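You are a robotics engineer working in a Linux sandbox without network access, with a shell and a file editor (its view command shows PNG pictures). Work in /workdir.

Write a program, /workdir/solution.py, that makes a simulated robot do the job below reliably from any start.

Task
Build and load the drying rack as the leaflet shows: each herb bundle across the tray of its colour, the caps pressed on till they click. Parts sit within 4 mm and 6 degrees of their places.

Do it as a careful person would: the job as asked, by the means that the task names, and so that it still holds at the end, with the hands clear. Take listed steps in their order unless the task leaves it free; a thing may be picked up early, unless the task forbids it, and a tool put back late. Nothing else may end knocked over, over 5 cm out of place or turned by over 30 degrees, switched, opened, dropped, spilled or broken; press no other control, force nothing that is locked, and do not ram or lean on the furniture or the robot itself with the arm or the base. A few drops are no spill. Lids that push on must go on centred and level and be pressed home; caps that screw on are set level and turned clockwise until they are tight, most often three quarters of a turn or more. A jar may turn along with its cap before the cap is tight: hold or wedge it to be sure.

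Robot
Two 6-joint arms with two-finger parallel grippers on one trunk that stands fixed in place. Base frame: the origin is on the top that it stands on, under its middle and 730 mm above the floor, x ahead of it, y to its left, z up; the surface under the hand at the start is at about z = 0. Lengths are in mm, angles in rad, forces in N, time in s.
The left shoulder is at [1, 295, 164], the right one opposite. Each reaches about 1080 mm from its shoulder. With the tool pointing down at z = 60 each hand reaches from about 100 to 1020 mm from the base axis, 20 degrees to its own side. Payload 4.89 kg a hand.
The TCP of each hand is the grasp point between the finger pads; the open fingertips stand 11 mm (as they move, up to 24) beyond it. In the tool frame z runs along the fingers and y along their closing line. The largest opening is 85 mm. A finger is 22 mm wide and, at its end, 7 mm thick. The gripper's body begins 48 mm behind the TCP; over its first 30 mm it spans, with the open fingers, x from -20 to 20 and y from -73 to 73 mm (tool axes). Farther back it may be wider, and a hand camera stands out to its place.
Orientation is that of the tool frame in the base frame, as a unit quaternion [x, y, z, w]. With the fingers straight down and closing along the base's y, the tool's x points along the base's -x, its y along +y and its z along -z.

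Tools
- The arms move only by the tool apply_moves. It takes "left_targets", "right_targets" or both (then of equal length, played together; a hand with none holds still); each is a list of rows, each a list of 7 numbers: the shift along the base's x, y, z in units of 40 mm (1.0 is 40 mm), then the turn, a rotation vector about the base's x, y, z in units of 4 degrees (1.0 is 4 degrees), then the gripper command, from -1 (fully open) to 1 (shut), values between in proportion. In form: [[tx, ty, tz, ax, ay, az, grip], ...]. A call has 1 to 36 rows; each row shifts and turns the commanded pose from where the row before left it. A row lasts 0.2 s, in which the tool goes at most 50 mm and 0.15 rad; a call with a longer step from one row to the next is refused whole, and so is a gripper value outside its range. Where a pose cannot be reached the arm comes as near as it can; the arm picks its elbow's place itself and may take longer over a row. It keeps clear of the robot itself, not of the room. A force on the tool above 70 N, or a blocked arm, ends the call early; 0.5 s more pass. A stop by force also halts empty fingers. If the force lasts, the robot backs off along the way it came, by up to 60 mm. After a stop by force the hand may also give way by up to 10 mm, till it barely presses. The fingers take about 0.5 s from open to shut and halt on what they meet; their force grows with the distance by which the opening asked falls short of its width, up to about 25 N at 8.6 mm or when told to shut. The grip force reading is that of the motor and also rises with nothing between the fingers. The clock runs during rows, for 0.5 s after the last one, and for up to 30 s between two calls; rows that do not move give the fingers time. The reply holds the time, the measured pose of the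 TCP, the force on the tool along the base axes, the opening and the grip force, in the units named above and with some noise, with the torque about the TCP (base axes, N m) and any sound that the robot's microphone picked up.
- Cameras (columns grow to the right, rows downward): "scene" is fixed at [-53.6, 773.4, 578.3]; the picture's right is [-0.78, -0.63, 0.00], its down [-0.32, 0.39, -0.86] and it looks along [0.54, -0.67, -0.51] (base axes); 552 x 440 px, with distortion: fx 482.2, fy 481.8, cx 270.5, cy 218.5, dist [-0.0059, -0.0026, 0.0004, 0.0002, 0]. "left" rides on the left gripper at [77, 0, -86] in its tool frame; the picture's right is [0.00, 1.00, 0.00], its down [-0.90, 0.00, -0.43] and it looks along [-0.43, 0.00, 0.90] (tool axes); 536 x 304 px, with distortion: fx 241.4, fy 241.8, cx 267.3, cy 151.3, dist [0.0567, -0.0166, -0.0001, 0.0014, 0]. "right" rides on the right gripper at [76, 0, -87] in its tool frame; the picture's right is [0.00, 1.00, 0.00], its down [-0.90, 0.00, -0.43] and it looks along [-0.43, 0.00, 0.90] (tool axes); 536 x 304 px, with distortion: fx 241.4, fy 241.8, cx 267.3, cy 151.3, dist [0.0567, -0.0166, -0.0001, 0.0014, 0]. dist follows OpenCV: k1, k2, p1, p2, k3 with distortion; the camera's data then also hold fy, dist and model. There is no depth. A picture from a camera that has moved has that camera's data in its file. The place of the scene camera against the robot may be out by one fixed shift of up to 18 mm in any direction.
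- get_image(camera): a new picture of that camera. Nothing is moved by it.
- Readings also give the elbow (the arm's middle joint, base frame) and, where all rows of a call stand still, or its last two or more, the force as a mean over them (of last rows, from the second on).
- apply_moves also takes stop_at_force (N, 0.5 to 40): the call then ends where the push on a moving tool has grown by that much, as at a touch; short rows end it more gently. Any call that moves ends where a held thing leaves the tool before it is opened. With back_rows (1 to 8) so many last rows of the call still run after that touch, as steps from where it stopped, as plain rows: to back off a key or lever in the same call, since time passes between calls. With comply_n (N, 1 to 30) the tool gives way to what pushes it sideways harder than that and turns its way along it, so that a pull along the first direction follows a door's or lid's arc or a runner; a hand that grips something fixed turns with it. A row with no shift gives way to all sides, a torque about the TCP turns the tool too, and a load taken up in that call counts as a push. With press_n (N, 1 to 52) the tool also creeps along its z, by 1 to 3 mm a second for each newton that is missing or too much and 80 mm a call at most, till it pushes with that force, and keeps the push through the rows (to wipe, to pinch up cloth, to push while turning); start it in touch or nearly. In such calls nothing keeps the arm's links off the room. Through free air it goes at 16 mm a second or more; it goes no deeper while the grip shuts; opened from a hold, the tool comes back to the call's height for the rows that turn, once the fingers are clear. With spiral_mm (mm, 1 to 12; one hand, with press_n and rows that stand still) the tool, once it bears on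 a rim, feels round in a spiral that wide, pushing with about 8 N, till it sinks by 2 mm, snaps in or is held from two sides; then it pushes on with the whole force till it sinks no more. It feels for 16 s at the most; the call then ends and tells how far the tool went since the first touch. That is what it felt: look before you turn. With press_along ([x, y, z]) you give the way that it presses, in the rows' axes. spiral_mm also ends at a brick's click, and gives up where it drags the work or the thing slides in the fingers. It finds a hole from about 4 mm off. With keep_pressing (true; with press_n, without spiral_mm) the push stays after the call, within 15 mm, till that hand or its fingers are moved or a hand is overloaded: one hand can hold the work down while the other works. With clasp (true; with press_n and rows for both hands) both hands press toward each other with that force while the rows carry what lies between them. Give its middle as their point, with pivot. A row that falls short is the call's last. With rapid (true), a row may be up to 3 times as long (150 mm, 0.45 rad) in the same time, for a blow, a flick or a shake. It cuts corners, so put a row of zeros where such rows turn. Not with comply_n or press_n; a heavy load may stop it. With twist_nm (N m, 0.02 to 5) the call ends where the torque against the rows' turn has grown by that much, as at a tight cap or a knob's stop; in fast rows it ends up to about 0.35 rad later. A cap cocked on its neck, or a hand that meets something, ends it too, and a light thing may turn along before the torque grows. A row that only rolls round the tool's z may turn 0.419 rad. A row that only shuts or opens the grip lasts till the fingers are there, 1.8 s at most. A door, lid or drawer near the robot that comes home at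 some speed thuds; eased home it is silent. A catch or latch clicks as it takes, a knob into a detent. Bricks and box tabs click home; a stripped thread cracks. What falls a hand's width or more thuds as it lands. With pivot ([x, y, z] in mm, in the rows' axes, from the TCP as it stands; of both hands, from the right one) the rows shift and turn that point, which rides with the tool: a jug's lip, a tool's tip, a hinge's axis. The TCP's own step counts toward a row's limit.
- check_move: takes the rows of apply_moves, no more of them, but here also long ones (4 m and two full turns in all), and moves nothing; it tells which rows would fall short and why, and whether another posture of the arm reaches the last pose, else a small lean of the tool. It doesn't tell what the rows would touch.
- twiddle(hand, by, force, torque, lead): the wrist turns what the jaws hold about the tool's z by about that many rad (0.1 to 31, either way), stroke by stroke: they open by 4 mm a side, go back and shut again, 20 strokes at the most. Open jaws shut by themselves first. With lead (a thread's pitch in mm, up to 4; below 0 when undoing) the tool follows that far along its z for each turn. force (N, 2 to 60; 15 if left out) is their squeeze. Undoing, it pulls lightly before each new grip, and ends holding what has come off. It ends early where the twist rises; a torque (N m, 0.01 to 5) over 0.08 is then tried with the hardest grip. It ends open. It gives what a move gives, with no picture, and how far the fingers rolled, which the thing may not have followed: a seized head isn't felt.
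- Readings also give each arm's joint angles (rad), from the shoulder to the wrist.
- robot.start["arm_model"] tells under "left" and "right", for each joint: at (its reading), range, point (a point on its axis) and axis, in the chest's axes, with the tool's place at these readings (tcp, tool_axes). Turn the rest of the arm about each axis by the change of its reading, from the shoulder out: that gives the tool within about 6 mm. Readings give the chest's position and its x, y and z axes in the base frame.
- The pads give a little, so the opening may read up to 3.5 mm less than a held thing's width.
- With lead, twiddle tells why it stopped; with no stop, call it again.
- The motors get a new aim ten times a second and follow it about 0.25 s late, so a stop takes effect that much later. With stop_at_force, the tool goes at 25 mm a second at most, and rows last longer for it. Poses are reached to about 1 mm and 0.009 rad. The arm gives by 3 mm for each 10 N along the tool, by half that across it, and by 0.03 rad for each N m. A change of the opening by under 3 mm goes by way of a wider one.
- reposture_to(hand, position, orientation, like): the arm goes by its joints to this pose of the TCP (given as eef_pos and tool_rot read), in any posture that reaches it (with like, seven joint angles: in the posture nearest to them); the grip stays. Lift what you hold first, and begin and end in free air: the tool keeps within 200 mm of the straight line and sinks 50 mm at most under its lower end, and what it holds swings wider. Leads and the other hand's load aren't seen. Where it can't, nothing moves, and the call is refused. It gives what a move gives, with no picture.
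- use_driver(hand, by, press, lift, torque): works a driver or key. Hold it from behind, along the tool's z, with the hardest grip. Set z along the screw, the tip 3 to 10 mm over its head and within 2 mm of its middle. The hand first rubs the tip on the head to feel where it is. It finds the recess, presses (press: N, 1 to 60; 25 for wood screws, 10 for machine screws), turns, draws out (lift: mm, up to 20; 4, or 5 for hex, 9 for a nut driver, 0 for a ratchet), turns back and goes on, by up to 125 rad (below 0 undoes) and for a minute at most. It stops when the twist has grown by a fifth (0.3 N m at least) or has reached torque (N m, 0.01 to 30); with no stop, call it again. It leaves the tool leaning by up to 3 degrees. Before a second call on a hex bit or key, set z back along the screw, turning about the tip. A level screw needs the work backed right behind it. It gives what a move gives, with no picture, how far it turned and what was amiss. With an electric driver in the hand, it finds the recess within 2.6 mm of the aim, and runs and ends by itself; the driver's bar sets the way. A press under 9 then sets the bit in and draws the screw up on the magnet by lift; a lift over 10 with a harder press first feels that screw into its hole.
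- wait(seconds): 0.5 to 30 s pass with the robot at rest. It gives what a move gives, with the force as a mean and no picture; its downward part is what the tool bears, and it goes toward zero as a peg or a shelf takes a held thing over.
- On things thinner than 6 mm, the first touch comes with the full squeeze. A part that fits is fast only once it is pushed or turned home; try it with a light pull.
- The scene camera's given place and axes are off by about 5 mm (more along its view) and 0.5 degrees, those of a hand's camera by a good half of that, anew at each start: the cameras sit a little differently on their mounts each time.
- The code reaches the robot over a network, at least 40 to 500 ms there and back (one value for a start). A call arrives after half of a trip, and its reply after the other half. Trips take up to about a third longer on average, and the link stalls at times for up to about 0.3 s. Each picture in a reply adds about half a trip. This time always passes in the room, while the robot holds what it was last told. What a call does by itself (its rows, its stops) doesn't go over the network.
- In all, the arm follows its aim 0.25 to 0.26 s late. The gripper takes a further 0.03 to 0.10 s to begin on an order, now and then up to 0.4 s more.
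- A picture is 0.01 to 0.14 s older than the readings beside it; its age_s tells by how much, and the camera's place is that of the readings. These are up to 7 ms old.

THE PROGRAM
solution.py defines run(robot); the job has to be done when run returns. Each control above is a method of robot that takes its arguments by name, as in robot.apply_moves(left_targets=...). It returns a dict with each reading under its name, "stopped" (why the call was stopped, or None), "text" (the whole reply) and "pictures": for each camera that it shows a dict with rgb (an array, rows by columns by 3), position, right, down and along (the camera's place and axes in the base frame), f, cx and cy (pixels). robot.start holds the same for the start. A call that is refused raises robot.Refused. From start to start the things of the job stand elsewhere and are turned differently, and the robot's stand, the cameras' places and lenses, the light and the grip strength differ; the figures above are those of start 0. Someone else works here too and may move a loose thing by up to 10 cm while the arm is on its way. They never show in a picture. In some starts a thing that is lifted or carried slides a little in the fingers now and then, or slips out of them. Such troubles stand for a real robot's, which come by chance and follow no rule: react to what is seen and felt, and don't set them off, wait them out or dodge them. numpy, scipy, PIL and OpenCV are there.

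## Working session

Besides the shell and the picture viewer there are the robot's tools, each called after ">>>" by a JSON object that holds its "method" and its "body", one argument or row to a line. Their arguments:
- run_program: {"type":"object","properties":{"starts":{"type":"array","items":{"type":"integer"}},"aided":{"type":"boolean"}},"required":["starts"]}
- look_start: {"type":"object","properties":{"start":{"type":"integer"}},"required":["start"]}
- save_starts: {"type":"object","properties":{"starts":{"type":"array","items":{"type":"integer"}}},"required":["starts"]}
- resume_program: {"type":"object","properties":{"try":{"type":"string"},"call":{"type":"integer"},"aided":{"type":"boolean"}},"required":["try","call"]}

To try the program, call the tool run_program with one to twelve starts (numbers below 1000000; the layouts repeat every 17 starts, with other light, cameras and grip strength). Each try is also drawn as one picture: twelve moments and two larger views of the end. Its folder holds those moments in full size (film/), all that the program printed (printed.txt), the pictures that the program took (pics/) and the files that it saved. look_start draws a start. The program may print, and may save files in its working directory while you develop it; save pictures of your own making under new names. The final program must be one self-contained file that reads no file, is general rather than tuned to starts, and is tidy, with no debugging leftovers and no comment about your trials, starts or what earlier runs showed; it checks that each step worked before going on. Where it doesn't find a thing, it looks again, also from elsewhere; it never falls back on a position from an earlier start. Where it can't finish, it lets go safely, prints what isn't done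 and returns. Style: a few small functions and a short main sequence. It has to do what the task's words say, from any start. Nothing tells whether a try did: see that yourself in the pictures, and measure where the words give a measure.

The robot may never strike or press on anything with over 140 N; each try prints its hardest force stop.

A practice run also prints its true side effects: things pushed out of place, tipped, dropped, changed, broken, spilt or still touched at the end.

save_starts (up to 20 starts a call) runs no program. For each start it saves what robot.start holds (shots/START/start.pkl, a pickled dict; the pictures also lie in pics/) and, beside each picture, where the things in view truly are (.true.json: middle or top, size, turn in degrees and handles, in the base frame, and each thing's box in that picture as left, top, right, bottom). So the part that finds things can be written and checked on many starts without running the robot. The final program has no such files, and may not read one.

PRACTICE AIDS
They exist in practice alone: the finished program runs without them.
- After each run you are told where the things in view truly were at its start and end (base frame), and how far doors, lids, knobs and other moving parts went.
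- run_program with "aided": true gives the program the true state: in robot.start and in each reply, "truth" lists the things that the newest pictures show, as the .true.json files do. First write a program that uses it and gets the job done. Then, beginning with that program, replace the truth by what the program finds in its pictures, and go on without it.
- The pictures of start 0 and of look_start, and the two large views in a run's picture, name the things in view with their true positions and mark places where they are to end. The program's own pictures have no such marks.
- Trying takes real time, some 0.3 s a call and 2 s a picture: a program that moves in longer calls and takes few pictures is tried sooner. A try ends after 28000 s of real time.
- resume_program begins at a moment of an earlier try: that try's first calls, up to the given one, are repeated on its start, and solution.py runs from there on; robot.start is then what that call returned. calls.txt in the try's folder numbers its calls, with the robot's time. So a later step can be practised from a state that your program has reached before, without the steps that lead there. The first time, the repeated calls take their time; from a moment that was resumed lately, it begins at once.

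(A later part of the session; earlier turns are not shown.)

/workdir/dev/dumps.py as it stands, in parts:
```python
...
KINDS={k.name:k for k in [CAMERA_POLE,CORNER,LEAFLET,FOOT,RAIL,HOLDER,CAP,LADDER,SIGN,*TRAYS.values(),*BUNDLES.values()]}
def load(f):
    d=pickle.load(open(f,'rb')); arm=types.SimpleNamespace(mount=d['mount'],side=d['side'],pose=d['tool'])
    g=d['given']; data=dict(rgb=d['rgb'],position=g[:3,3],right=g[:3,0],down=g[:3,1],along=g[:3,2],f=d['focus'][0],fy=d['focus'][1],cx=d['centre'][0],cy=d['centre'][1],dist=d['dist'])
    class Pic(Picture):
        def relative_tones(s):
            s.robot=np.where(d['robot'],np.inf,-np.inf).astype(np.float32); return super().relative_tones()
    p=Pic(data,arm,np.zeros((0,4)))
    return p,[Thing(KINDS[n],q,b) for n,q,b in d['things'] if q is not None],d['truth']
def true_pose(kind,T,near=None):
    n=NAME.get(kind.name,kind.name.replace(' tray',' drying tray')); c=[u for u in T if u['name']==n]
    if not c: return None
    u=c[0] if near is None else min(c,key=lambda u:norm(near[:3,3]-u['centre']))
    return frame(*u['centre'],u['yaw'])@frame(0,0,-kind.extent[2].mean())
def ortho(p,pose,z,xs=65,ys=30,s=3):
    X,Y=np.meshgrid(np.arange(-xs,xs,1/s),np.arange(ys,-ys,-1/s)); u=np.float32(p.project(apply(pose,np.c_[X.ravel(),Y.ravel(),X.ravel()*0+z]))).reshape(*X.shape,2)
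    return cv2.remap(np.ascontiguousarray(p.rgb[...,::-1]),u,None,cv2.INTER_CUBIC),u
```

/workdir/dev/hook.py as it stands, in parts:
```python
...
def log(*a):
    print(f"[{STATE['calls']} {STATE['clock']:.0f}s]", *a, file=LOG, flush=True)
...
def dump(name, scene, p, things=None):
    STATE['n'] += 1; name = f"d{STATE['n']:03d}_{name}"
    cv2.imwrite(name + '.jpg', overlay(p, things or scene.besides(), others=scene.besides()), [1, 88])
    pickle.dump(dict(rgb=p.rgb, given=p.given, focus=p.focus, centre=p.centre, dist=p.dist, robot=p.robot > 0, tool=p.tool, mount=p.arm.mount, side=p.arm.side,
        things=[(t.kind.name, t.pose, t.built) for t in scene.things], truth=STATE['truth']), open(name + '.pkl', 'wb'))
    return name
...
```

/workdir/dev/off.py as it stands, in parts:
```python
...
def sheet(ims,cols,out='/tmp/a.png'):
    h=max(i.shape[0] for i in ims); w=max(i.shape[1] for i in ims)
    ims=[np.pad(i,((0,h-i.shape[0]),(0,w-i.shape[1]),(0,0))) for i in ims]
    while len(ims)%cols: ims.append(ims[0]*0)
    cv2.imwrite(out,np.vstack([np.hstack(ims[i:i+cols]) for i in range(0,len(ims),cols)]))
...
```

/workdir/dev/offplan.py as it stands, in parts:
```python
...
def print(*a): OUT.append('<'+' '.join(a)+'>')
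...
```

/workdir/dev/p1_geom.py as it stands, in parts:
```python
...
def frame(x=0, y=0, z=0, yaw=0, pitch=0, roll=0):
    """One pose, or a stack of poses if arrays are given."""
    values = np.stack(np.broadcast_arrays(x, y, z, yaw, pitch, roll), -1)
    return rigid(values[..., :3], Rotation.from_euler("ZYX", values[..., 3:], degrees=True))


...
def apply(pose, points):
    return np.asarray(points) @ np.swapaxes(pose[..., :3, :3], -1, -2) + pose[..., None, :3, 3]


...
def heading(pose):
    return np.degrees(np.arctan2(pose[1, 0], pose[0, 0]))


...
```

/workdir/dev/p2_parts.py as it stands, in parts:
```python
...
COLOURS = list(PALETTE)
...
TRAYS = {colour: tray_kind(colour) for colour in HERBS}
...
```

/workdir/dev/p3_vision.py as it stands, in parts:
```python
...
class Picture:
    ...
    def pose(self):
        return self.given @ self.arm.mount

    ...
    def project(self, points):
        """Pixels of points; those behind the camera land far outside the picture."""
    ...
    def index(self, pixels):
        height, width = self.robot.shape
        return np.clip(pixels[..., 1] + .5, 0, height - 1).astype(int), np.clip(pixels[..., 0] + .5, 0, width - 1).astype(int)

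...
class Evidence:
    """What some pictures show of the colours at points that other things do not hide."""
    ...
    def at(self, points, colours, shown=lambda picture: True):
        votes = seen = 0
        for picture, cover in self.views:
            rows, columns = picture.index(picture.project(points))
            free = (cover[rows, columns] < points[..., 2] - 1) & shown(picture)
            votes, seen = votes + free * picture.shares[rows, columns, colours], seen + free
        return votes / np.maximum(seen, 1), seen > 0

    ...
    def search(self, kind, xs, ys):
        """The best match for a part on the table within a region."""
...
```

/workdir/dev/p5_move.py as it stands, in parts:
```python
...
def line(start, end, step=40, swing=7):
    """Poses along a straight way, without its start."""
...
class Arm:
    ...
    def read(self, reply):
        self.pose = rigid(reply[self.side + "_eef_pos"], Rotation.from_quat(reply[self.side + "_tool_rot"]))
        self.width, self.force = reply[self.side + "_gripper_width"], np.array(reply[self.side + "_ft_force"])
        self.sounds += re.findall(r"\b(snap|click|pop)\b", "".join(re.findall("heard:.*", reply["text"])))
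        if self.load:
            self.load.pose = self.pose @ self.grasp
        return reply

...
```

View /workdir/start0/pics/000_scene.png

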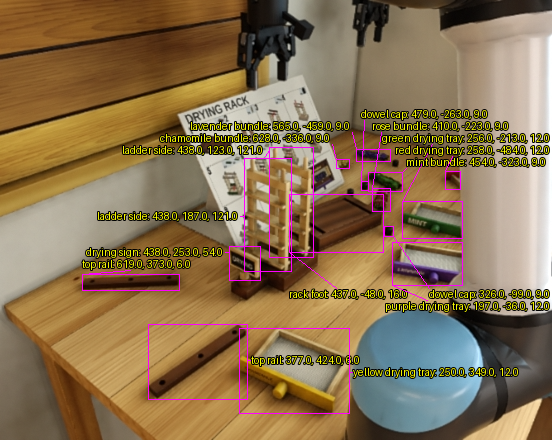

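```bash
cd /workdir/runs; ls 015_start2 | grep -v '^d[0-9]' | head -40; grep -v "head pan" 015_start2/log.txt | cut -c1-220 | sed -n 1,400p | awk 'NR>95' | head -120
```

```text
calls.txt
film
film.png
log.txt
pics
printed.txt
solution.py
state_108_clear_round_rack.txt
state_108_mount_toprail.txt
state_138_mount_toprail.txt
state_162_clear_round_rack.txt
state_162_mount_cap.txt
state_186_mount_cap.txt
state_213_mount_cap.txt
state_234_mount_cap.txt
state_264_load_tray_green.txt
state_370_load_tray_yellow.txt
state_497_load_tray_red.txt
state_59_clear_round_rack.txt
state_59_mount_ladderside.txt
state_59_place_foot.txt
state_604_load_tray_purple.txt
state_688_mount_sign.txt
state_85_mount_ladderside.txt
[344 659s]   find mint bundle 1 OK [0.93, 1.0] 0.32 [ 467.3  457.     3.  -103.6] err [-0.7 -2.  -1.5] yaw 0.4 truetilt 0 d022_find
[347 668s]   rack 0.64 [-1.  -0.6 -0.7] err [ 0.  -0.2 -0. ] yaw 0.1 truetilt 0 d023_rack
[350 675s]   find green tray 1 OK [0.95, 0.82] 0.38 [ 456.5  459.1    0.  -104.1] err [0.5 0.1 0. ] yaw -0.1 truetilt 0 d024_find
[355 684s]   grasp green tray left [  -0.   -59.3   27.7  -90.    18.  -180. ] w 16.2
[361 706s]   load 0.61 [ 0.   0.1 -0.5 -0.  -0.  -0.5] err [ 1.4 -0.2 -0.5] yaw 0.5 truetilt 0 w 16.2 d025_load
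[363 713s]   touch 2.5 False [ -1.8 -17.2  57.    0.8   0.1  -0.1] [-0.3 -1.2 -0.4] 16.2
[364 715s]   touch 3 False [ -0.4 -18.5  46.6   0.8   0.1  -0.1] [ 0.1 -0.1  0. ] 16.2
[370 723s]   rack 0.53 [-0.   0.6  0.1] err [ 0.7 -0.2 -0. ] yaw 0.2 truetilt 0 d026_rack
[370 723s]   find green tray 1 OK [0.95, 0.72] 0.35 [362.8  34.6  47.  -94.6] err [-1.2 -0.4  1. ] yaw -0.6 truetilt 0 d027_find
[370 723s] STATE 370_load_tray_yellow
[373 733s]   find yellow tray 1 OK [0.9, 0.93] 0.31 [237.2 271.1   0.   48.1] err [-0.8  1.1 -0. ] yaw 0.1 truetilt 0 d028_find
[381 745s]   grasp yellow tray left [  61.    -0.1   31.5  -90.    15.  -180. ] w 6.0
[390 765s]   touch 3 True [-377.1   56.6    0.1 -102.     0.2   -0.4] [0.4 0.4 0.8] 6.0
[396 779s]   find chamomile bundle 1 OK [0.8, 1.0] 0.31 [ 470.7 -173.1    0.   -97.3] err [-0.3 -0.1 -0.5] yaw -0.3 truetilt 0 d029_find
[403 790s]   grasp chamomile bundle left [  6.1   0.   28.5 180.  -15.  180. ] w 31.9
[407 800s]   find yellow tray 1 OK [0.52, 0.64] 0.37 [472.3 404.3   0.  162.5] err [-0.7 -0.7  0. ] yaw -0.5 truetilt 0 d030_find
[412 809s]   touch 3 True [-366.1   53.9    4.1   77.8    0.3    0.2] [0.8 0.4 0.2] 31.9
[418 816s]   find yellow tray 1 OK [0.53, 0.99] 0.45 [473.6 404.5   0.  163.3] err [ 0.6 -0.5  0. ] yaw 0.3 truetilt 0 d031_find
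[418 816s]   find chamomile bundle 1 OK [0.77, 1.0] 0.45 [465.9 393.1   3.  -15.8] err [-3.1  0.1 -1.5] yaw 1.2 truetilt 0 d032_find
[421 819s]   find chamomile bundle 1 OK [0.75, 0.92] 0.45 [472.5 391.2   3.  -16.8] err [ 3.5 -1.8 -1.5] yaw 0.2 truetilt 0 d033_find
[430 833s]   grasp chamomile bundle left [  0.    0.   26.5 180.    0.  180. ] w 32.0
[434 837s]   find yellow tray 1 OK [0.58, 0.74] 0.3 [472.8 404.1   0.  162.6] err [-0.2 -0.9  0. ] yaw -0.4 truetilt 0 d034_find
[438 844s]   touch 3 False [-366.6   55.2    2.7   77.9    0.3    0.2] [ 0.3 -0.9  1. ] 32.0
[444 851s]   find yellow tray 1 OK [0.54, 0.96] 0.49 [473.6 404.3   0.  163.2] err [-0.4 -0.7  0. ] yaw 0.2 truetilt 0 d035_find
[444 851s]   find chamomile bundle 1 OK [0.78, 1.0] 0.49 [464.7 394.4   3.  -16.6] err [-2.3  0.4 -1.5] yaw 0.4 truetilt 0 d036_find
[447 855s]   find chamomile bundle 1 OK [0.82, 1.0] 0.49 [468.  393.6   3.  -16.7] err [ 1.  -0.4 -1.5] yaw 0.3 truetilt 0 d037_find
[452 864s]   grasp chamomile bundle left [  0.    0.   26.5 180.    0.  180. ] w 31.8
[456 868s]   find yellow tray 1 OK [0.58, 0.74] 0.31 [472.9 404.2   0.  162.8] err [-1.1 -0.8  0. ] yaw -0.2 truetilt 0 d038_find
[459 874s]   touch 3 True [-368.1   55.     2.7   77.9    0.4    0.3] [0.4 0.8 0.7] 31.8
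[465 882s]   find yellow tray 1 OK [0.54, 0.97] 0.48 [473.8 404.4   0.  163.2] err [-0.2 -0.6  0. ] yaw 0.2 truetilt 0 d039_find
[465 882s]   find chamomile bundle 1 OK [0.72, 1.0] 0.48 [466.9 395.7   3.  -16.7] err [-2.1  0.7 -1.5] yaw 0.3 truetilt 0 d040_find
[468 888s]   rack 0.52 [ 0.1 -0.5  0.1] err [ 0.1 -0.3 -0. ] yaw 0.3 truetilt 0 d041_rack
[471 895s]   find yellow tray 1 OK [0.91, 0.84] 0.42 [473.5 403.9   0.  163.4] err [-0.5 -1.1  0. ] yaw 0.4 truetilt 0 d042_find
[481 910s]   grasp yellow tray left [  -0.   -62.3   27.9  -90.    26.  -180. ] w 16.0
[487 931s]   load 0.64 [ 0.1 -0.4 -1.6 -0.  -0.1 -1.5] err [ 0.7 -0.4 -0.6] yaw -0.2 truetilt 1 w 16.0 d043_load
[490 940s]   touch 2.5 False [ -2.1 -16.2  98.9   0.8   0.2  -0. ] [ 0.4  0.  -1. ] 16.0
[491 942s]   touch 3 False [ -2.3 -16.7  87.9   0.8   0.2   0.1] [ 0.6  0.4 -0.4] 16.0
[497 950s]   rack 0.53 [-0.  -1.2  0.1] err [-1.1 -0.2 -0. ] yaw 0.4 truetilt 0 d044_rack
[497 950s]   find yellow tray 1 OK [0.8, 0.6] 0.4 [365.6  35.5  89.  -94. ] err [-1.4  0.5  1. ] yaw -0.0 truetilt 0 d045_find
[497 950s] STATE 497_load_tray_red
[503 964s]   find rose bundle 1 OK [0.62, 1.0] 0.4 [ 410.3 -387.9    0.    80. ] err [ 0.3 -1.9 -0.5] yaw -0.0 truetilt 0 d046_find
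[511 977s]   grasp rose bundle right [ 16.6   0.   27.4 180.  -45.  180. ] w 32.0
[515 982s]   find red tray 1 OK [0.42, 0.48] 0.4 [ 226.8 -377.9    0.    85.4] err [0.8 0.1 0. ] yaw 0.4 truetilt 0 d047_find
[517 987s]   touch 3 True [ 421.5 -132.8    3.9  179.7   -0.2    0.3] [1.  0.2 1. ] 32.0
[523 994s]   find red tray 1 OK [0.8, 0.96] 0.34 [ 226.9 -378.5    0.    85. ] err [ 0.9 -0.5  0. ] yaw 0.0 truetilt 0 d048_find
[523 994s]   find rose bundle 1 OK [0.71, 1.0] 0.34 [ 217.9 -374.9    3.    86.2] err [ 0.9  0.1 -1.5] yaw 1.2 truetilt 0 d049_find
[526 997s]   find rose bundle 1 OK [0.68, 1.0] 0.34 [ 217.8 -376.3    3.    85.1] err [ 0.8 -1.3 -1.5] yaw 0.1 truetilt 0 d050_find
[534 1010s]   grasp rose bundle right [ 16.6   0.   27.4 180.  -45.  180. ] w 32.0
[538 1014s]   find red tray 1 OK [0.26, 0.45] 0.41 [ 226.6 -378.2    0.    85.2] err [ 0.6 -0.2 -0. ] yaw 0.2 truetilt 0 d051_find
[541 1020s]   touch 3 True [ 421.8 -133.9    2.   179.3   -0.1    0.4] [0.6 0.6 0.6] 32.0
[547 1027s]   find red tray 1 OK [0.76, 0.96] 0.35 [ 226.9 -378.4    0.    85. ] err [ 0.9 -0.4 -0. ] yaw 0.0 truetilt 0 d052_find
[547 1027s]   find rose bundle 1 OK [0.69, 1.0] 0.35 [ 216.8 -374.6    3.    86.1] err [ 0.8  1.4 -1.5] yaw 1.1 truetilt 0 d053_find
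[550 1030s]   find rose bundle 1 OK [0.66, 1.0] 0.35 [ 217.  -377.8    3.    85.6] err [ 1.  -1.8 -1.5] yaw 0.6 truetilt 0 d054_find
[559 1044s]   grasp rose bundle right [ 16.6   0.   27.4 180.  -45.  180. ] w 32.2
[563 1048s]   find red tray 1 OK [0.34, 0.48] 0.41 [ 226.6 -378.4    0.    85.4] err [ 0.6 -0.4 -0. ] yaw 0.4 truetilt 0 d055_find
[567 1056s]   touch 3 True [ 422.3 -134.9    1.9  179.6   -0.3    0.3] [0.5 1.1 1.6] 32.2
[573 1063s]   find red tray 1 OK [0.68, 0.97] 0.34 [ 226.9 -378.3    0.    84.9] err [ 0.9 -0.3 -0. ] yaw -0.1 truetilt 0 d056_find
[573 1063s]   find rose bundle 1 OK [0.57, 1.0] 0.34 [ 215.2 -380.     3.    85.2] err [ 0.2 -4.  -1.5] yaw 0.2 truetilt 0 d057_find
[576 1070s]   rack 0.56 [ 1.1  1.1 -0.1] err [-0.  -1.3 -0. ] yaw 0.3 truetilt 0 d058_rack
[579 1079s]   find red tray 1 OK [0.85, 0.84] 0.3 [ 226.2 -377.4    0.    84.7] err [ 0.2  0.6 -0. ] yaw -0.3 truetilt 0 d059_find
[587 1092s]   grasp red tray right [  -0.   -59.3   27.7  -90.    18.  -180. ] w 15.9
[592 1110s]   load 0.36 [ 0.3  0.6 -0.3 -0.  -0.2  0.4] err [ 0.5 -1.   0.4] yaw -0.6 truetilt 1 w 15.9 d060_load
[597 1122s]   touch 2.5 False [ -1.1 -17.3 140.6   0.    0.6   0.3] [ 0.  -0.2  0.1] 15.9
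[598 1123s]   touch 3 False [ -1.3 -17.7 130.8   0.1   0.5   0.4] [-0.1 -0.9 -0.9] 15.9
[604 1131s]   rack 0.56 [ 0.2 -1.1 -0.2] err [-1.1 -1.4 -0. ] yaw 0.2 truetilt 0 d061_rack
[604 1131s]   find red tray 1 NO [0.28, 0.25] 0.33 [366.   33.  131.  -94.8] err [ 1. -1.  1.] yaw -0.8 truetilt 0 d062_find
[604 1131s] STATE 604_load_tray_purple
[609 1148s]   find purple tray 1 OK [0.89, 1.0] 0.27 [170.4  43.8   0.  114.7] err [-1.6 -0.2 -0. ] yaw -0.3 truetilt 0 d063_find
[616 1159s]   grasp purple tray left [-61.    6.   29.5 -90.    0.  180. ] w 6.0
[624 1175s]   touch 3 True [  32.7 -217.9    0.3  -64.4   -0.2   -0. ] [-0.3  0.7  0.1] 6.0
[631 1190s]   find lavender bundle 1 OK [0.68, 1.0] 0.27 [ 397.4 -207.2    0.   110. ] err [-0.6 -2.2 -0.5] yaw 0.0 truetilt 0 d064_find
[641 1206s]   grasp lavender bundle right [  0.    0.   26.5  -0.    0.  180. ] w 32.1
[646 1221s]   find purple tray 1 OK [0.58, 0.74] 0.26 [ 161.5   17.2    0.  -159.3] err [-0.5 -0.8  0. ] yaw -0.3 truetilt 0 d065_find
[650 1228s]   touch 3 True [  43.2 -214.3    3.6  115.1    0.4   -0.2] [-0.3  0.4  0.3] 32.1
[656 1235s]   find purple tray 1 OK [0.74, 0.98] 0.36 [ 162.    17.3    0.  -159.1] err [-0.  -0.7  0. ] yaw -0.1 truetilt 0 d066_find
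[656 1235s]   find lavender bundle 1 OK [0.66, 1.0] 0.36 [167.1   6.4   3.   21.1] err [ 0.1 -0.6 -1.5] yaw 1.1 truetilt 0 d067_find
[663 1252s]   rack 0.65 [-1.3  0.2  0.3] err [-0.8 -0.1 -0. ] yaw 0.4 truetilt 0 d068_rack
[666 1258s]   find purple tray 1 OK [0.93, 0.82] 0.3 [ 162.2   17.6    0.  -159. ] err [ 0.2 -0.4 -0. ] yaw -0.0 truetilt 0 d069_find
[675 1272s]   grasp purple tray left [  -0.   -59.3   27.7  -90.    18.  -180. ] w 16.0
[679 1282s]   load 0.61 [ 0.1 -0.5 -0.6 -0.   0.  -0. ] err [ 1.1  0.1 -0.6] yaw 0.2 truetilt 0 w 16.0 d070_load
[681 1290s]   touch 2.5 False [ -0.5 -16.7 183.7  -0.3  -0.3   0.1] [-1.   0.3 -0.8] 16.0
[682 1291s]   touch 3 False [ -1.3 -16.2 171.9  -0.3  -0.3   0.2] [ 0.3  0.2 -1.1] 16.0
[688 1299s]   rack 0.62 [-0.  -1.  -0.2] err [-1.8  0.  -0. ] yaw 0.2 truetilt 0 d071_rack
[688 1299s]   find purple tray 1 NO [-0.13, 0.0] 0.54 [365.2  34.4 173.  -94.8] err [-0.8 -0.6  1. ] yaw 0.2 truetilt 0 d072_find
[688 1299s] STATE 688_mount_sign
[691 1304s]   find sign 1 OK  0.79 [437.5 302.7  21.    0.2] err [-0.5 -0.3  0. ] yaw 0.2 truetilt 0 d073_find
[700 1318s]   grasp sign left [  0.    0.   67.5 180.    0.  180. ] w 7.9
[705 1328s]   rack 0.6 [0.4 1.2 0.1] err [-0.7 -0.5  0. ] yaw 0.3 truetilt 0 
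[705 1328s]   load 0.84 [ 1.5 -0.2  0.4  0.  -0.3 -0. ] err [ 0.1  0.1 -0. ] yaw 0.4 truetilt 0 w 7.9 d074_load
[707 1332s]   touch 3 True [  0.   33.8 213.3   0.1  -0.1  -0.4] [-0.4  0.5 -0.1] 7.9
[708 1333s]   touch 6 True [  0.3  33.8 213.3   0.1  -0.1  -0.4] [ 0.  -0.3  1.4] 7.9
[712 1341s] PRINT The rack is built and loaded.
[712 1341s] real time 2008.8124611377716
```

View /workdir/runs/015_start2/film.png

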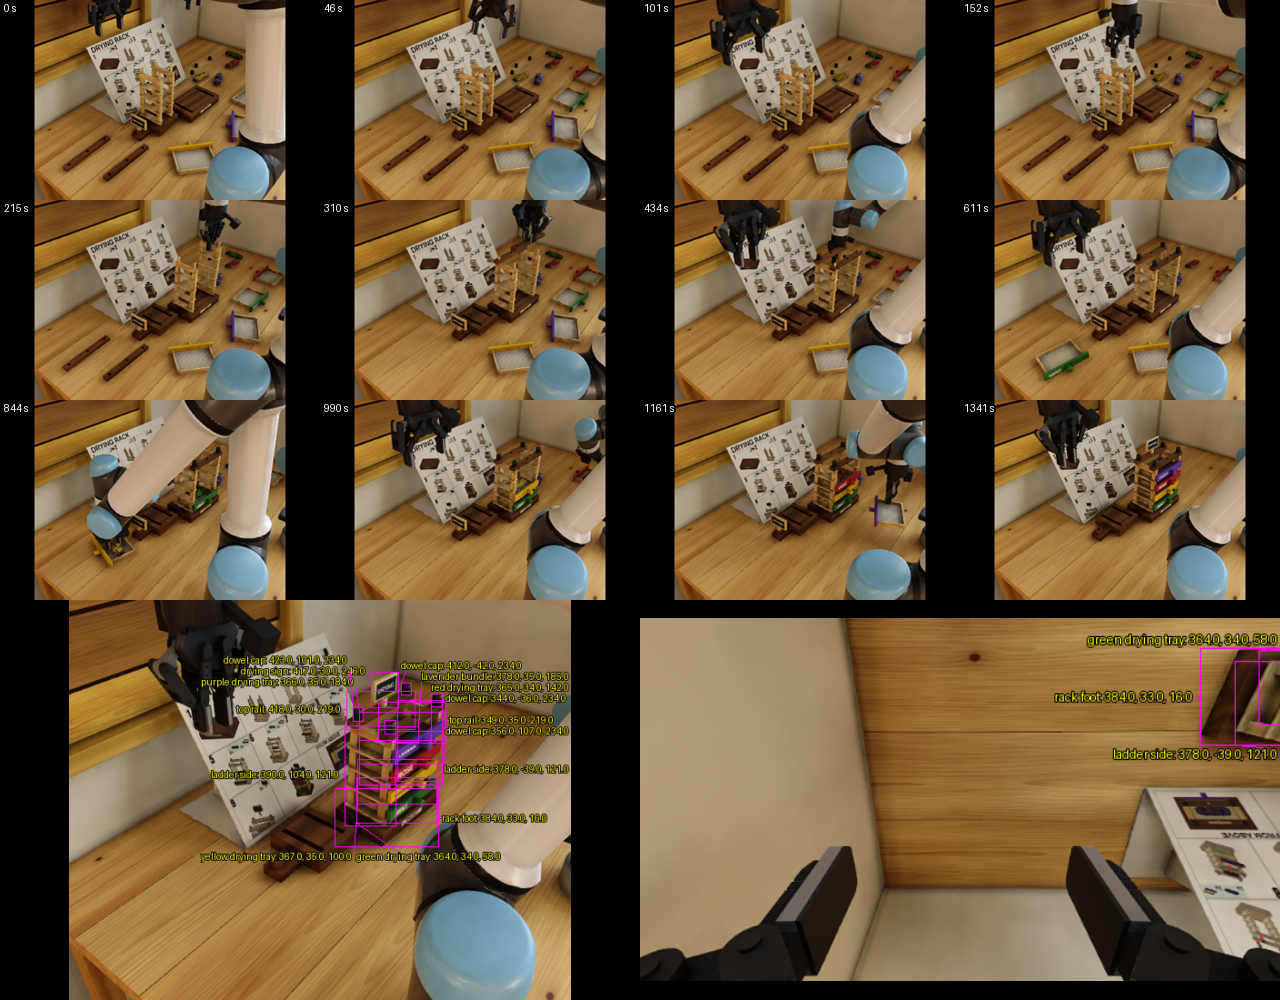

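```bash
cd /workdir/runs; python3 - <<'E'
import pickle
d=pickle.load(open('015_start2/d074_load.pkl','rb'))
for u in d['truth']: print(u)
E
cat /workdir/shots/2/pics/000_scene.true.json | head -c 2500; tail -5 015_start2/calls.txt | cut -c1-200
```

```text
{'name': 'rack foot', 'centre': [384.0, 33.0, 16.0], 'size': [190.0, 116.0, 32.0], 'yaw': -95.0, 'tilt': 0, 'foot_top_z': [0.0, 32.0]}
{'name': 'ladder side', 'centre': [378.0, -39.0, 121.0], 'size': [26.0, 90.0, 229.0], 'yaw': -95.0, 'tilt': 0, 'foot_top_z': [6.0, 235.0]}
{'name': 'top rail', 'centre': [349.0, 35.0, 219.0], 'size': [176.0, 20.0, 12.0], 'yaw': -94.0, 'tilt': 0, 'foot_top_z': [213.0, 225.0]}
{'name': 'ladder side', 'centre': [390.0, 104.0, 121.0], 'size': [26.0, 90.0, 229.0], 'yaw': -95.0, 'tilt': 0, 'foot_top_z': [6.0, 235.0]}
{'name': 'top rail', 'centre': [418.0, 30.0, 219.0], 'size': [176.0, 20.0, 12.0], 'yaw': 85.0, 'tilt': 0, 'foot_top_z': [213.0, 225.0]}
{'name': 'green drying tray', 'centre': [364.0, 34.0, 58.0], 'size': [152.0, 116.0, 24.0], 'yaw': -94.0, 'tilt': 0, 'foot_top_z': [46.0, 70.0]}
{'name': 'mint bundle', 'centre': [376.0, 36.0, 59.0], 'size': [100.0, 32.0, 18.0], 'yaw': -94.0, 'tilt': 0, 'foot_top_z': [50.0, 68.0]}
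{'name': 'yellow drying tray', 'centre': [367.0, 35.0, 100.0], 'size': [152.0, 116.0, 24.0], 'yaw': -94.0, 'tilt': 0, 'foot_top_z': [88.0, 112.0]}
{'name': 'chamomile bundle', 'centre': [377.0, 32.0, 101.0], 'size': [100.0, 32.0, 18.0], 'yaw': 86.0, 'tilt': 0, 'foot_top_z': [92.0, 110.0]}
{'name': 'rose bundle', 'centre': [377.0, 33.0, 143.0], 'size': [100.0, 32.0, 18.0], 'yaw': 86.0, 'tilt': 0, 'foot_top_z': [134.0, 152.0]}
{'name': 'purple drying tray', 'centre': [366.0, 35.0, 184.0], 'size': [152.0, 116.0, 24.0], 'yaw': -95.0, 'tilt': 0, 'foot_top_z': [172.0, 196.0]}
{'name': 'lavender bundle', 'centre': [378.0, 35.0, 185.0], 'size': [100.0, 32.0, 18.0], 'yaw': -95.0, 'tilt': 0, 'foot_top_z': [176.0, 194.0]}
{'name': 'drying sign', 'centre': [416.0, 29.0, 272.0], 'size': [66.0, 16.0, 66.0], 'yaw': -95.0, 'tilt': 0, 'foot_top_z': [239.0, 305.0]}
{'name': 'dowel cap', 'centre': [344.0, -36.0, 234.0], 'size': [18.0, 18.0, 18.0], 'yaw': -69.0, 'tilt': 0, 'foot_top_z': [225.0, 243.0]}
{'name': 'dowel cap', 'centre': [423.0, 101.0, 234.0], 'size': [18.0, 18.0, 18.0], 'yaw': 30.0, 'tilt': 0, 'foot_top_z': [225.0, 243.0]}
{'name': 'dowel cap', 'centre': [356.0, 107.0, 234.0], 'size': [18.0, 18.0, 18.0], 'yaw': -154.0, 'tilt': 0, 'foot_top_z': [225.0, 243.0]}
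{"time_s": 0.0, "things": [{"name": "rack foot", "centre": [384.0, 33.0, 16.0], "size": [190.0, 116.0, 32.0], "yaw": -95.0, "tilt": 0, "foot_top_z": [0.0, 32.0], "box": [292, 186, 406, 271]}, {"name": "ladder side", "centre": [438.0, 237.0, 121.0], "size": [26.0, 90.0, 229.0], "yaw": -90.0, "tilt": 0, "foot_top_z": [6.0, 235.0], "box": [228, 147, 285, 277]}, {"name": "top rail", "centre": [390.0, 415.0, 6.0], "size": [176.0, 20.0, 12.0], "yaw": -93.0, "tilt": 0, "foot_top_z": [0.0, 12.0], "box": [150, 315, 251, 400]}, {"name": "ladder side", "centre": [438.0, 173.0, 121.0], "size": [26.0, 90.0, 229.0], "yaw": -90.0, "tilt": 0, "foot_top_z": [6.0, 235.0], "box": [257, 131, 309, 257]}, {"name": "top rail", "centre": [516.0, 466.0, 6.0], "size": [176.0, 20.0, 12.0], "yaw": 89.0, "tilt": 0, "foot_top_z": [0.0, 12.0], "box": [61, 297, 166, 378]}, {"name": "green drying tray", "centre": [214.0, -151.0, 12.0], "size": [152.0, 116.0, 24.0], "yaw": -95.0, "tilt": 0, "foot_top_z": [0.0, 24.0], "box": [434, 192, 464, 238]}, {"name": "mint bundle", "centre": [449.0, -484.0, 9.0], "size": [100.0, 32.0, 18.0], "yaw": 170.0, "tilt": 0, "foot_top_z": [0.0, 18.0], "box": [419, 111, 458, 132]}, {"name": "yellow drying tray", "centre": [238.0, 270.0, 12.0], "size": [152.0, 116.0, 24.0], "yaw": 48.0, "tilt": 0, "foot_top_z": [0.0, 24.0], "box": [292, 310, 396, 386]}, {"name": "chamomile bundle", "centre": [471.0, -173.0, 9.0], "size": [100.0, 32.0, 18.0], "yaw": -97.0, "tilt": 0, "foot_top_z": [0.0, 18.0], "box": [347, 157, 383, 180]}, {"name": "rose bundle", "centre": [410.0, -386.0, 9.0], "size": [100.0, 32.0, 18.0], "yaw": -100.0, "tilt": 0, "foot_top_z": [0.0, 18.0], "box": [418, 131, 452, 150]}, {"name": "purple drying tray", "centre": [172.0, 44.0, 12.0], "size": [152.0, 116.0, 24.0],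 "yaw": 115.0, "tilt": 0, "foot_top_z": [0.0, 24.0], "box": [420, 242, 464, 313]}, {"name": "lavender bundle", "centre": [398.0, -205.0, 9.0], "size": [100.0, 32.0, 18.0], "yaw": -70.0, "tilt": 0, "foot_top_z": [0.0, 18.0], "box": [393, 160, 414, 188]}, {"name": "drying sign", "centre": [438.0, 303.0, 54.0], "size": [66.0, 16.0, 66.0], "yaw": 0.0, "tilt": 0, "foot_top_z": [21.0, 87.0], "box": [211, 249, 247, 288]}, {"name": "dowel cap", "centre": [681.0, -262.0, 9.0], "size": [18.0, 18.0, 18.0], "yaw": -32.0, "tilt": 0, "foot_top_z": [0.0, 18.0]}, {"name": "dowel cap", "centre": [526.0, -183.0, 9.0], "size": [18.0, 18.0, 18.0], "yaw": -54.0, "tilt": 0, "foot_top_z": [0.0, 18.0], "box": [343708 1332.9 s apply_moves
709 1334.1 s apply_moves
710 1336.1 s apply_moves
711 1336.5 s check_move
712 1341.3 s apply_moves
```

```bash
cd /workdir/dev; cat > ends.py <<'E'
"""offsets of the parts from their places, from the last truth seen in the dumps of each run"""
import sys,glob,pickle,numpy as np,os
from scipy.spatial.transform import Rotation as R
for run in sys.argv[1:]:
    fs=sorted(glob.glob(run+'/d*.pkl')); last={}
    if not fs: continue
    for f in fs[-14:]:
        T=pickle.load(open(f,'rb'))['truth'] or []
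        foot=[u for u in T if u['name']=='rack foot']
        if not foot: continue
        c=np.array(foot[0]['centre']); Rm=R.from_euler('z',foot[0]['yaw'],degrees=True).as_matrix()
        for u in T:
            if 'tray' in u['name'] or 'bundle' in u['name']:
                o=(np.array(u['centre'])-c)@Rm
                if u['centre'][2]>40 and np.hypot(*o[:2])<40: last[u['name']]=(o[0],o[1]+(17 if 'tray' in u['name'] else 6),(u['yaw']-foot[0]['yaw']+90)%180-90)
    print(os.path.basename(run),' '.join(f"{n[:3]}({v[0]:.1f},{v[1]:.1f},{v[2]:.0f})" for n,v in last.items()))
E
python3 ends.py ../runs/015_*; cd ../runs; grep -h -A1 -B4 "DROP" 01[45]*/log.txt | grep -v "head pan" | cut -c1-250 | head -40; grep -H "Trying again\|Not finished" 01[45]*/log.txt | cut -c1-140 | head -70
```

```text
015_start10 gre(-0.9,-4.0,0) min(-5.4,-1.7,-1) yel(1.1,-1.0,0) cha(-4.9,-0.4,0) red(0.1,-3.6,0) ros(-0.2,-3.8,1) pur(1.0,-3.2,0) lav(-1.1,-4.2,1)
015_start12 gre(0.9,-1.0,0) min(2.6,0.2,-1) yel(1.7,1.1,0) cha(3.5,1.3,-1) red(-1.1,-1.2,0) ros(-0.5,0.9,0) pur(-1.2,-0.2,0) lav(-0.5,0.9,-1)
015_start14 gre(1.2,-1.0,-1) min(1.7,0.2,-2)
015_start15 gre(0.4,1.7,0) min(-6.3,5.0,0)
015_start16 gre(-1.6,-2.9,0) min(-2.3,-1.7,1) yel(0.2,-1.4,0) cha(1.8,-1.8,0) red(0.6,-3.4,-1) ros(-1.6,-4.6,-1) pur(-1.3,-3.8,0) lav(-1.9,-3.7,0)
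015_start2 gre(0.7,-3.0,1) min(-2.3,-2.2,1) yel(-0.5,-0.1,1) cha(1.6,-0.9,1) red(0.7,-2.0,1) ros(0.6,-1.0,1) pur(-0.4,-1.1,0) lav(-1.5,-0.2,0)
015_start21 gre(0.7,-1.1,-1) min(-0.3,1.0,-1) yel(-0.2,-0.0,-1) cha(2.6,-0.2,-1) red(-0.3,-2.0,0) ros(-3.5,-0.8,0) pur(0.6,-3.1,0) lav(3.4,-3.3,0)
015_start5 
015_start6 
015_start7 
015_start8 gre(-1.2,3.0,0) min(-0.1,2.0,-1)
015_start9 gre(-0.3,-2.1,0) min(0.7,-2.0,-1) yel(-0.2,-4.1,0) cha(0.9,-4.0,0) ros(-1.6,0.8,0) red(-0.5,-0.1,0) pur(-0.4,-1.1,0) lav(-1.4,-1.1,0)
[185 345s] STATE 185_mount_toprail
[191 364s]   find top rail 1 OK [0.96, 1.0] 0.78 [400.1 381.7   0.   97.4] err [ 0.1 -0.3 -0. ] yaw 0.4 truetilt 0 d008_find
[196 373s]   grasp top rail left [  0.   0.  26.  -0.   0. 180.] w 20.1
[197 375s]    reply: stopped in row 6 (left hand): the held thing left the tool; the commanded pose is now the measured one
[197 375s] DROP top rail [399.1 381.5  70.3  97.1   0.2   0. ] w 0.0 est position: [-0.1, -0.1, 164.0]|chest axes: [[1.0, 0.0, 0.0], [0.0, 1.0, 0.0], [0.0, 0.0, 1.0]]|stopped in row 6 (left hand): the held thing left the tool; the commanded pose is n
[209 400s] LIES [('top rail', [583.0, 249.0, 6.0], 0), ('top rail', [360.0, 377.0, 10.0], 90)]
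--
[73 142s]   grasp ladder side left [  0.    0.  206.5 -90.    0.  180. ] w 9.9
--
[326 601s]   touch 3 True [-127.8 -188.9    0.3  101.2    0.2    0. ] [-0.1  0.4  1. ] 31.9
[334 618s]   find chamomile bundle 1 OK [0.73, 1.0] 0.4 [231.5  71.6   0.    7.1] err [ 0.5 -0.4 -0.5] yaw 1.1 truetilt 0 d027_find
[342 630s]   grasp chamomile bundle left [  6.1   0.   28.5 180.  -15.  180. ] w 32.0
[343 632s]    reply: stopped in row 6 (left hand): the held thing left the tool; the commanded pose is now the measured one
[343 632s] DROP chamomile bundle [231.4  71.3  70.4   7.2  -0.1  -0.4] w 0.0 hest position: [-0.1, 0.3, 163.9]|chest axes: [[1.0, 0.0, 0.0], [0.0, 1.0, 0.0], [0.0, 0.0, 1.0]]|stopped in row 6 (left hand): the held thing left the tool; the commanded p
[354 646s] LIES [('chamomile bundle', [231.0, 71.0, 9.0], 0)]
014_start0/log.txt:[438 748s] PRINT Trying again: the yellow tray is not where it was
014_start1/log.txt:[208 373s] PRINT Trying again: the cap is not where it was
014_start1/log.txt:[320 540s] PRINT Not finished: not found: cap
014_start11/log.txt:[350 668s] PRINT Trying again: the yellow tray is not where it was
014_start11/log.txt:[408 769s] PRINT Trying again: the yellow tray is not where it was
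014_start11/log.txt:[459 862s] PRINT Trying again: the yellow tray is not where it was
014_start11/log.txt:[513 964s] PRINT Not finished: the yellow tray is not where it was
014_start13/log.txt:[485 866s] PRINT Trying again: the fingers met something at the red tray
014_start3/log.txt:[98 174s] PRINT Trying again: the ladder side slipped out of the fingers
014_start4/log.txt:[243 429s] PRINT Trying again: the fingers did not get the cap
014_start4/log.txt:[350 602s] PRINT Trying again: the right arm did not get through: stopped in row 2 (right hand): the arm was blocked (for
014_start4/log.txt:[385 665s] PRINT Trying again: the right arm did not get through: stopped in row 31 (right hand): the arm was blocked (fo
014_start4/log.txt:[422 730s] PRINT Trying again: the right arm did not get through: stopped in row 2 (right hand): the arm was blocked (for
014_start4/log.txt:[460 796s] PRINT Not finished: the right arm did not get through: stopped in row 2 (right hand): the arm was blocked (for
015_start10/log.txt:[162 302s] PRINT Trying again: the fingers did not get the cap
015_start12/log.txt:[255 467s] PRINT Trying again: the fingers did not get the cap
015_start12/log.txt:[559 1003s] PRINT Trying again: the right arm has no free way
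015_start14/log.txt:[401 727s] PRINT Trying again: the yellow tray caught on the rack
015_start14/log.txt:[505 894s] PRINT Trying again: the yellow tray caught on the rack
015_start14/log.txt:[608 1063s] PRINT Trying again: the yellow tray caught on the rack
015_start14/log.txt:[697 1197s] PRINT Not finished: the left arm has no free way
015_start15/log.txt:[165 284s] PRINT Trying again: the fingers did not get the top rail
015_start15/log.txt:[527 902s] PRINT Trying again: the yellow tray caught on the rack
015_start15/log.txt:[578 985s] PRINT Trying again: the fingers did not get the chamomile bundle
015_start15/log.txt:[619 1047s] PRINT Trying again: the fingers did not get the chamomile bundle
015_start15/log.txt:[658 1111s] PRINT Not finished: the fingers did not get the chamomile bundle
015_start21/log.txt:[176 342s] PRINT Trying again: the fingers did not get the cap
015_start21/log.txt:[251 480s] PRINT Trying again: the cap is out of reach
015_start21/log.txt:[541 1032s] PRINT Trying again: something is under the red tray
015_start5/log.txt:[80 170s] PRINT Trying again: the ladder side is stuck above its seat
015_start5/log.txt:[209 400s] PRINT Trying again: the top rail slipped out of the fingers
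015_start5/log.txt:[249 472s] PRINT Trying again: the fingers did not get the top rail
015_start5/log.txt:[289 546s] PRINT Trying again: the fingers did not get the top rail
015_start5/log.txt:[331 622s] PRINT Not finished: the fingers did not get the top rail
015_start6/log.txt:[388 629s] PRINT Trying again: the green tray caught on the rack
015_start6/log.txt:[526 843s] PRINT Trying again: the green tray caught on the rack
015_start6/log.txt:[575 928s] PRINT Trying again: the fingers did not get the mint bundle
015_start6/log.txt:[615 993s] PRINT Not finished: the fingers did not get the mint bundle
015_start7/log.txt:[85 162s] PRINT Trying again: the ladder side slipped out of the fingers
015_start8/log.txt:[359 751s] PRINT Trying again: the yellow tray caught on the rack
015_start8/log.txt:[461 958s] PRINT Trying again: the yellow tray caught on the rack
015_start8/log.txt:[508 1050s] PRINT Trying again: the fingers did not get the chamomile bundle
015_start8/log.txt:[549 1123s] PRINT Not finished: the fingers did not get the chamomile bundle
015_start9/log.txt:[354 646s] PRINT Trying again: the chamomile bundle slipped out of the fingers
```

```bash
cd /workdir/dev; cat t_bal.py; cat > t_bun.py <<'E'
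exec(open('/workdir/dev/dumps.py').read())
import re,collections
rows=collections.defaultdict(list)
for run in sorted(glob.glob('/workdir/runs/015_*')):
    for l in open(run+'/log.txt'):
        m=re.search(r'find (\w+ bundle) 1 OK.*?\] [\d.]+ \[(.*?)\].* (d\d+_find)',l)
        if m: rows[m[1]].append((run+'/'+m[3]+'.pkl',np.array(m[2].split(),float)))
pickle.dump(dict(rows),open('/tmp/bun.pkl','wb'))
ims=[]
for n,r in rows.items():
    intray=[x for x in r if x[1][2]>2]; print(n,len(r),len(intray))
    for f,v in intray[::max(1,len(intray)//5)][:5]:
        p,th,T=load(f); tp=true_pose(KINDS[n],T)
        im,_=ortho(p,tp,11,64,26,2.4); 
        for x in (-50,50): cv2.line(im,(int((x+64)*2.4),0),(int((x+64)*2.4),20),(255,255,0),1)
        ims.append(im)
sheet(ims,5)
E
python3 t_bun.py
```

```text
exec(open('/workdir/dev/dumps.py').read())
import re
C=[]
for run in sorted(glob.glob('/workdir/runs/01[3-9]_*')):
    for l in open(run+'/log.txt'):
        m=re.search(r'find (\w+ bundle) (1 )?OK.* (d\d+_find)',l)
        if m:
            p,th,T=load(f'{run}/{m[3]}.pkl'); b=next(t for t in th if t.kind.name==m[1]); tp=true_pose(b.kind,T,b.pose)
            if tp is not None: C.append((run[-8:]+m[3][:4],p,th,b,tp))
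def bal(bundle, evidence, K):
    x, y = np.meshgrid(np.arange(-62., 63), np.arange(-24., 25))
    for _ in range(5):
        points = apply(bundle.pose, np.dstack([x, y, 0 * x + 9]))
        votes, seen = zip(*(evidence.at(points, colour) for colour in bundle.kind.tint))
        mask = np.uint8(np.where(seen[0], sum(votes) > .5, (abs(x) < 49) & (abs(y) < 16)))
        mask = cv2.morphologyEx(np.pad(mask,20), cv2.MORPH_CLOSE, np.ones(K))[20:-20,20:-20]
        mask = cv2.morphologyEx(mask, cv2.MORPH_OPEN, np.ones((7,7)))
        patch = cv2.moments(mask)
        if patch["m00"]:
            turn = np.degrees(np.arctan2(2 * patch["mu11"], patch["mu20"] - patch["mu02"])) / 2
            bundle.pose = bundle.pose @ frame(patch["m10"] / patch["m00"] - 62, patch["m01"] / patch["m00"] - 24, 0, turn)
    return mask
ims=[]
for K in ((1,1),(7,11),(9,21)):
    E=[]
    for n,p,th,b,tp in C:
        t=copy(b); m=bal(t,Evidence([p],[o for o in th if o is not b and o.kind not in TRAYS.values()]),K)
        e=inv(t.pose)@tp; E.append((e[0,3],e[1,3],(heading(e)+90)%180-90))
        if K==(7,11):
            o=ortho(p,t.pose,9,62,24,2)[0]; cv2.drawContours(o,cv2.findContours(cv2.resize(m[::-1],o.shape[1::-1]),0,1)[0],-1,(255,255,0)); cv2.putText(o,f'{e[0,3]:.1f} {e[1,3]:.1f}',(2,12),0,.45,(0,0,255)); ims.append(o)
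    E=np.array(E); print(K,len(E),np.sqrt((E**2).mean(0)),abs(E).max(0))
sheet(ims,6)
mint bundle 31 15
chamomile bundle 56 29
rose bundle 24 18
lavender bundle 21 14
```

View /tmp/a.png

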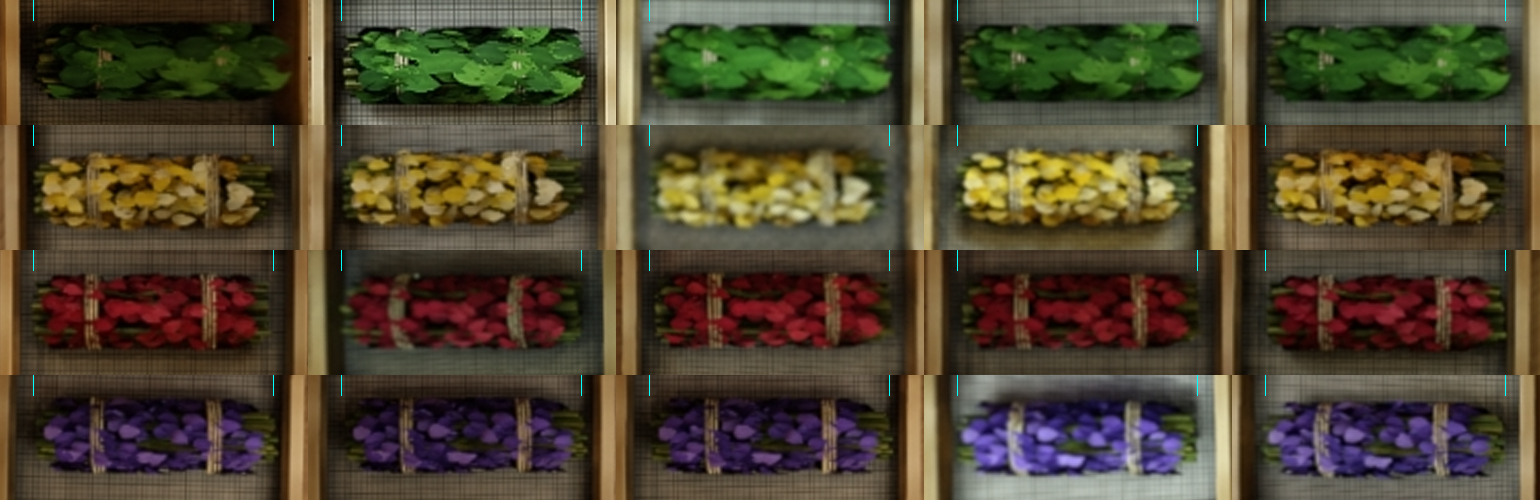

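```bash
cd /workdir/dev; cat > t_bun2.py <<'E'
exec(open('/workdir/dev/dumps.py').read())
rows=pickle.load(open('/tmp/bun.pkl','rb')); C=[]
x,y=np.meshgrid(np.arange(-62.,62.1,.5),np.arange(-24.,25))
for n,r in rows.items():
    for f,v in r:
        p,th,T=load(f); b=next(t for t in th if t.kind.name==n); tp=true_pose(b.kind,T)
        if tp is None: continue
        if (inv(tp)@b.pose)[0,0]<0: b.pose=b.pose@frame(yaw=180)
        ev=Evidence([p],[o for o in th if o is not b and o.kind not in TRAYS.values()])
        pts=apply(b.pose,np.dstack([x,y,0*x+9])); V={c:ev.at(pts,COLOURS.index(c))[0] for c in ('green','yellow','red','purple','shade','table','black','white','brown')}
        seen=ev.at(pts,0)[1]; e=inv(b.pose)@tp
        eye=apply(inv(b.pose),[p.pose[:3,3]])[0]
        tone=p.relative_tones()[p.index(p.project(pts))]
        C.append(dict(n=n,f=f,tray=v[2]>2,V=V,seen=seen,e=(e[0,3],e[1,3],heading(e)),eye=eye,tint=[COLOURS[i] for i in b.kind.tint],tone=tone,rgb=p.rgb[p.index(p.project(pts))]))
pickle.dump(C,open('/tmp/bun2.pkl','wb'))
E
python3 t_bun2.py; cat > t_bun3.py <<'E'
import pickle,numpy as np,cv2
np.set_printoptions(precision=1,suppress=True,linewidth=200)
C=pickle.load(open('/tmp/bun2.pkl','rb')); xs=np.arange(-62.,62.1,.5)
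def rep(name,f):
    out=[]
    for n in ('mint','chamomile','rose','lavender'):
        for tray in (False,True):
            E=np.array([f(c)-c['e'][0] for c in C if c['n'].startswith(n) and c['tray']==tray]); out.append(f'{E.mean():5.1f}±{E.std():.1f}/{abs(E).max():.1f}')
    print(f'{name:12s}',' '.join(out))
rep('now',lambda c:0)
def ends(c,cap,half=12,L=49.5,w=6):
    m=np.minimum(sum(c['V'][k] for k in c['tint']),1)[24-half:25+half].mean(0); m=np.minimum(m,cap)/cap
    sh=np.arange(-6,6.1,.25); sc=[((m-.5)*((abs(xs-s)<L).astype(float))).sum() for s in sh]
    r=m[(xs>L-w)&(xs<L+w+1)].sum()*.5; l=m[(xs<-L+w)&(xs>-L-w-1)].sum()*.5
    return (r-l)/2
for cap in (.15,.25,.4,.6):
  for w in (6,8): rep(f'ends {cap} {w}',lambda c:ends(c,cap,w=w))
E
python3 t_bun3.py
```

```text
now            2.2±1.4/3.9   3.0±1.7/7.1  -1.6±2.1/6.7  -1.2±2.1/6.7   0.3±1.0/1.8  -0.8±2.4/5.1  -0.1±1.2/1.9  -1.5±2.2/4.3
ends 0.15 6    2.2±2.1/5.0   2.7±2.2/7.1  -1.3±2.6/7.1  -0.6±1.7/4.7  -0.2±1.3/1.9  -0.7±2.0/5.4  -0.1±2.1/3.7  -0.7±2.2/4.4
ends 0.15 8    2.2±2.1/5.4   2.8±2.2/7.1  -1.3±2.8/7.8  -0.7±2.0/5.4  -0.3±1.3/1.9  -0.7±2.2/5.4  -0.1±2.1/3.8  -0.7±2.2/4.4
ends 0.25 6    2.3±2.0/5.0   2.8±2.2/7.2  -1.3±2.6/7.3  -0.7±1.6/4.4  -0.2±1.3/1.8  -0.6±1.9/5.3  -0.2±2.0/3.6  -0.7±2.1/4.4
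ends 0.25 8    2.3±2.1/5.4   2.9±2.2/7.2  -1.4±2.7/7.9  -0.7±1.8/5.2  -0.2±1.2/1.8  -0.6±2.0/5.3  -0.1±2.1/3.7  -0.7±2.2/4.4
ends 0.4 6     2.3±2.0/5.1   3.0±2.2/7.4  -1.4±2.6/7.6  -0.7±1.4/4.1  -0.1±1.2/1.8  -0.5±1.8/5.2  -0.1±1.9/3.5  -0.7±2.0/4.3
ends 0.4 8     2.3±2.0/5.4   3.0±2.2/7.4  -1.5±2.7/8.1  -0.7±1.6/5.1  -0.1±1.2/1.8  -0.6±1.9/5.2  -0.1±2.0/3.6  -0.7±2.1/4.2
ends 0.6 6     2.3±2.0/5.1   3.1±2.4/8.0  -1.5±2.6/7.8  -0.8±1.4/4.2   0.1±1.1/2.0  -0.4±1.7/5.2  -0.1±1.8/3.3  -0.6±1.9/3.9
ends 0.6 8     2.3±2.0/5.2   3.1±2.4/8.0  -1.6±2.6/8.1  -0.8±1.5/5.0   0.1±1.2/2.1  -0.4±1.8/5.2  -0.1±1.8/3.4  -0.6±2.0/3.8
```

```bash
cd /workdir/dev; cat >> t_bun3.py <<'E'
print()
for n in ('mint','chamomile','rose','lavender'):
    S=[c for c in C if c['n'].startswith(n) and c['seen'].mean()>.9]
    for name,f in (('now',lambda c:0),('ends',lambda c:ends(c,.6))):
        A=np.array([(1,c['eye'][0]/c['eye'][2]) for c in S]); E=np.array([f(c)-c['e'][0] for c in S])
        k=np.linalg.lstsq(A,E,rcond=None)[0]; print(n,name,len(S),k,(E-A@k).std().round(2))
    print(' '.join(f"{c['f'][22:-9]}{'T' if c['tray'] else ''}:{c['eye'][0]/c['eye'][2]:.1f}>{-c['e'][0]:.1f}" for c in S if abs(c['e'][0])>3.3))
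E
python3 t_bun3.py | tail -13
```

```text
mint now 31 [ 2.1 -3.7] 1.01
mint ends 31 [ 1.9 -5.8] 1.09
t10/d019:-0.6>3.6 t10/d022T:-0.6>5.6 t10/d023T:-0.6>5.7 t10/d026T:-0.6>7.1 t14/d019:-0.9>3.9 t6/d020:-0.2>3.5 t6/d039:-0.2>3.8 t6/d040:-0.2>3.6 t9/d020T:-0.3>4.1
chamomile now 56 [-0.9 -4.9] 1.34
chamomile ends 56 [-0.7 -5.6] 0.86
t10/d037T:0.4>-4.3 t10/d041T:0.4>-6.7 t14/d037:0.9>-6.3 t14/d045:0.9>-6.0 t14/d053:0.9>-6.7 t15/d035T:0.0>-3.5 t2/d033T:-0.4>3.9 t21/d037T:0.4>-3.8
rose now 24 [-0.3 -3. ] 2.03
rose ends 24 [ 0.  -4.2] 1.21
t16/d043T:0.0>-3.4 t2/d057T:-0.0>4.0 t21/d051T:0.0>-3.6 t21/d052T:0.4>-5.1 t21/d056T:0.4>-4.0
lavender now 21 [-0.6 -2.7] 1.92
lavender ends 21 [ 0.3 -5.3] 1.23
t21/d069T:0.3>-4.2 t9/d058T:0.0>-4.3 t9/d059T:0.4>-4.2 t9/d063T:0.4>-3.4 t9/d066T:-0.0>-4.1
```

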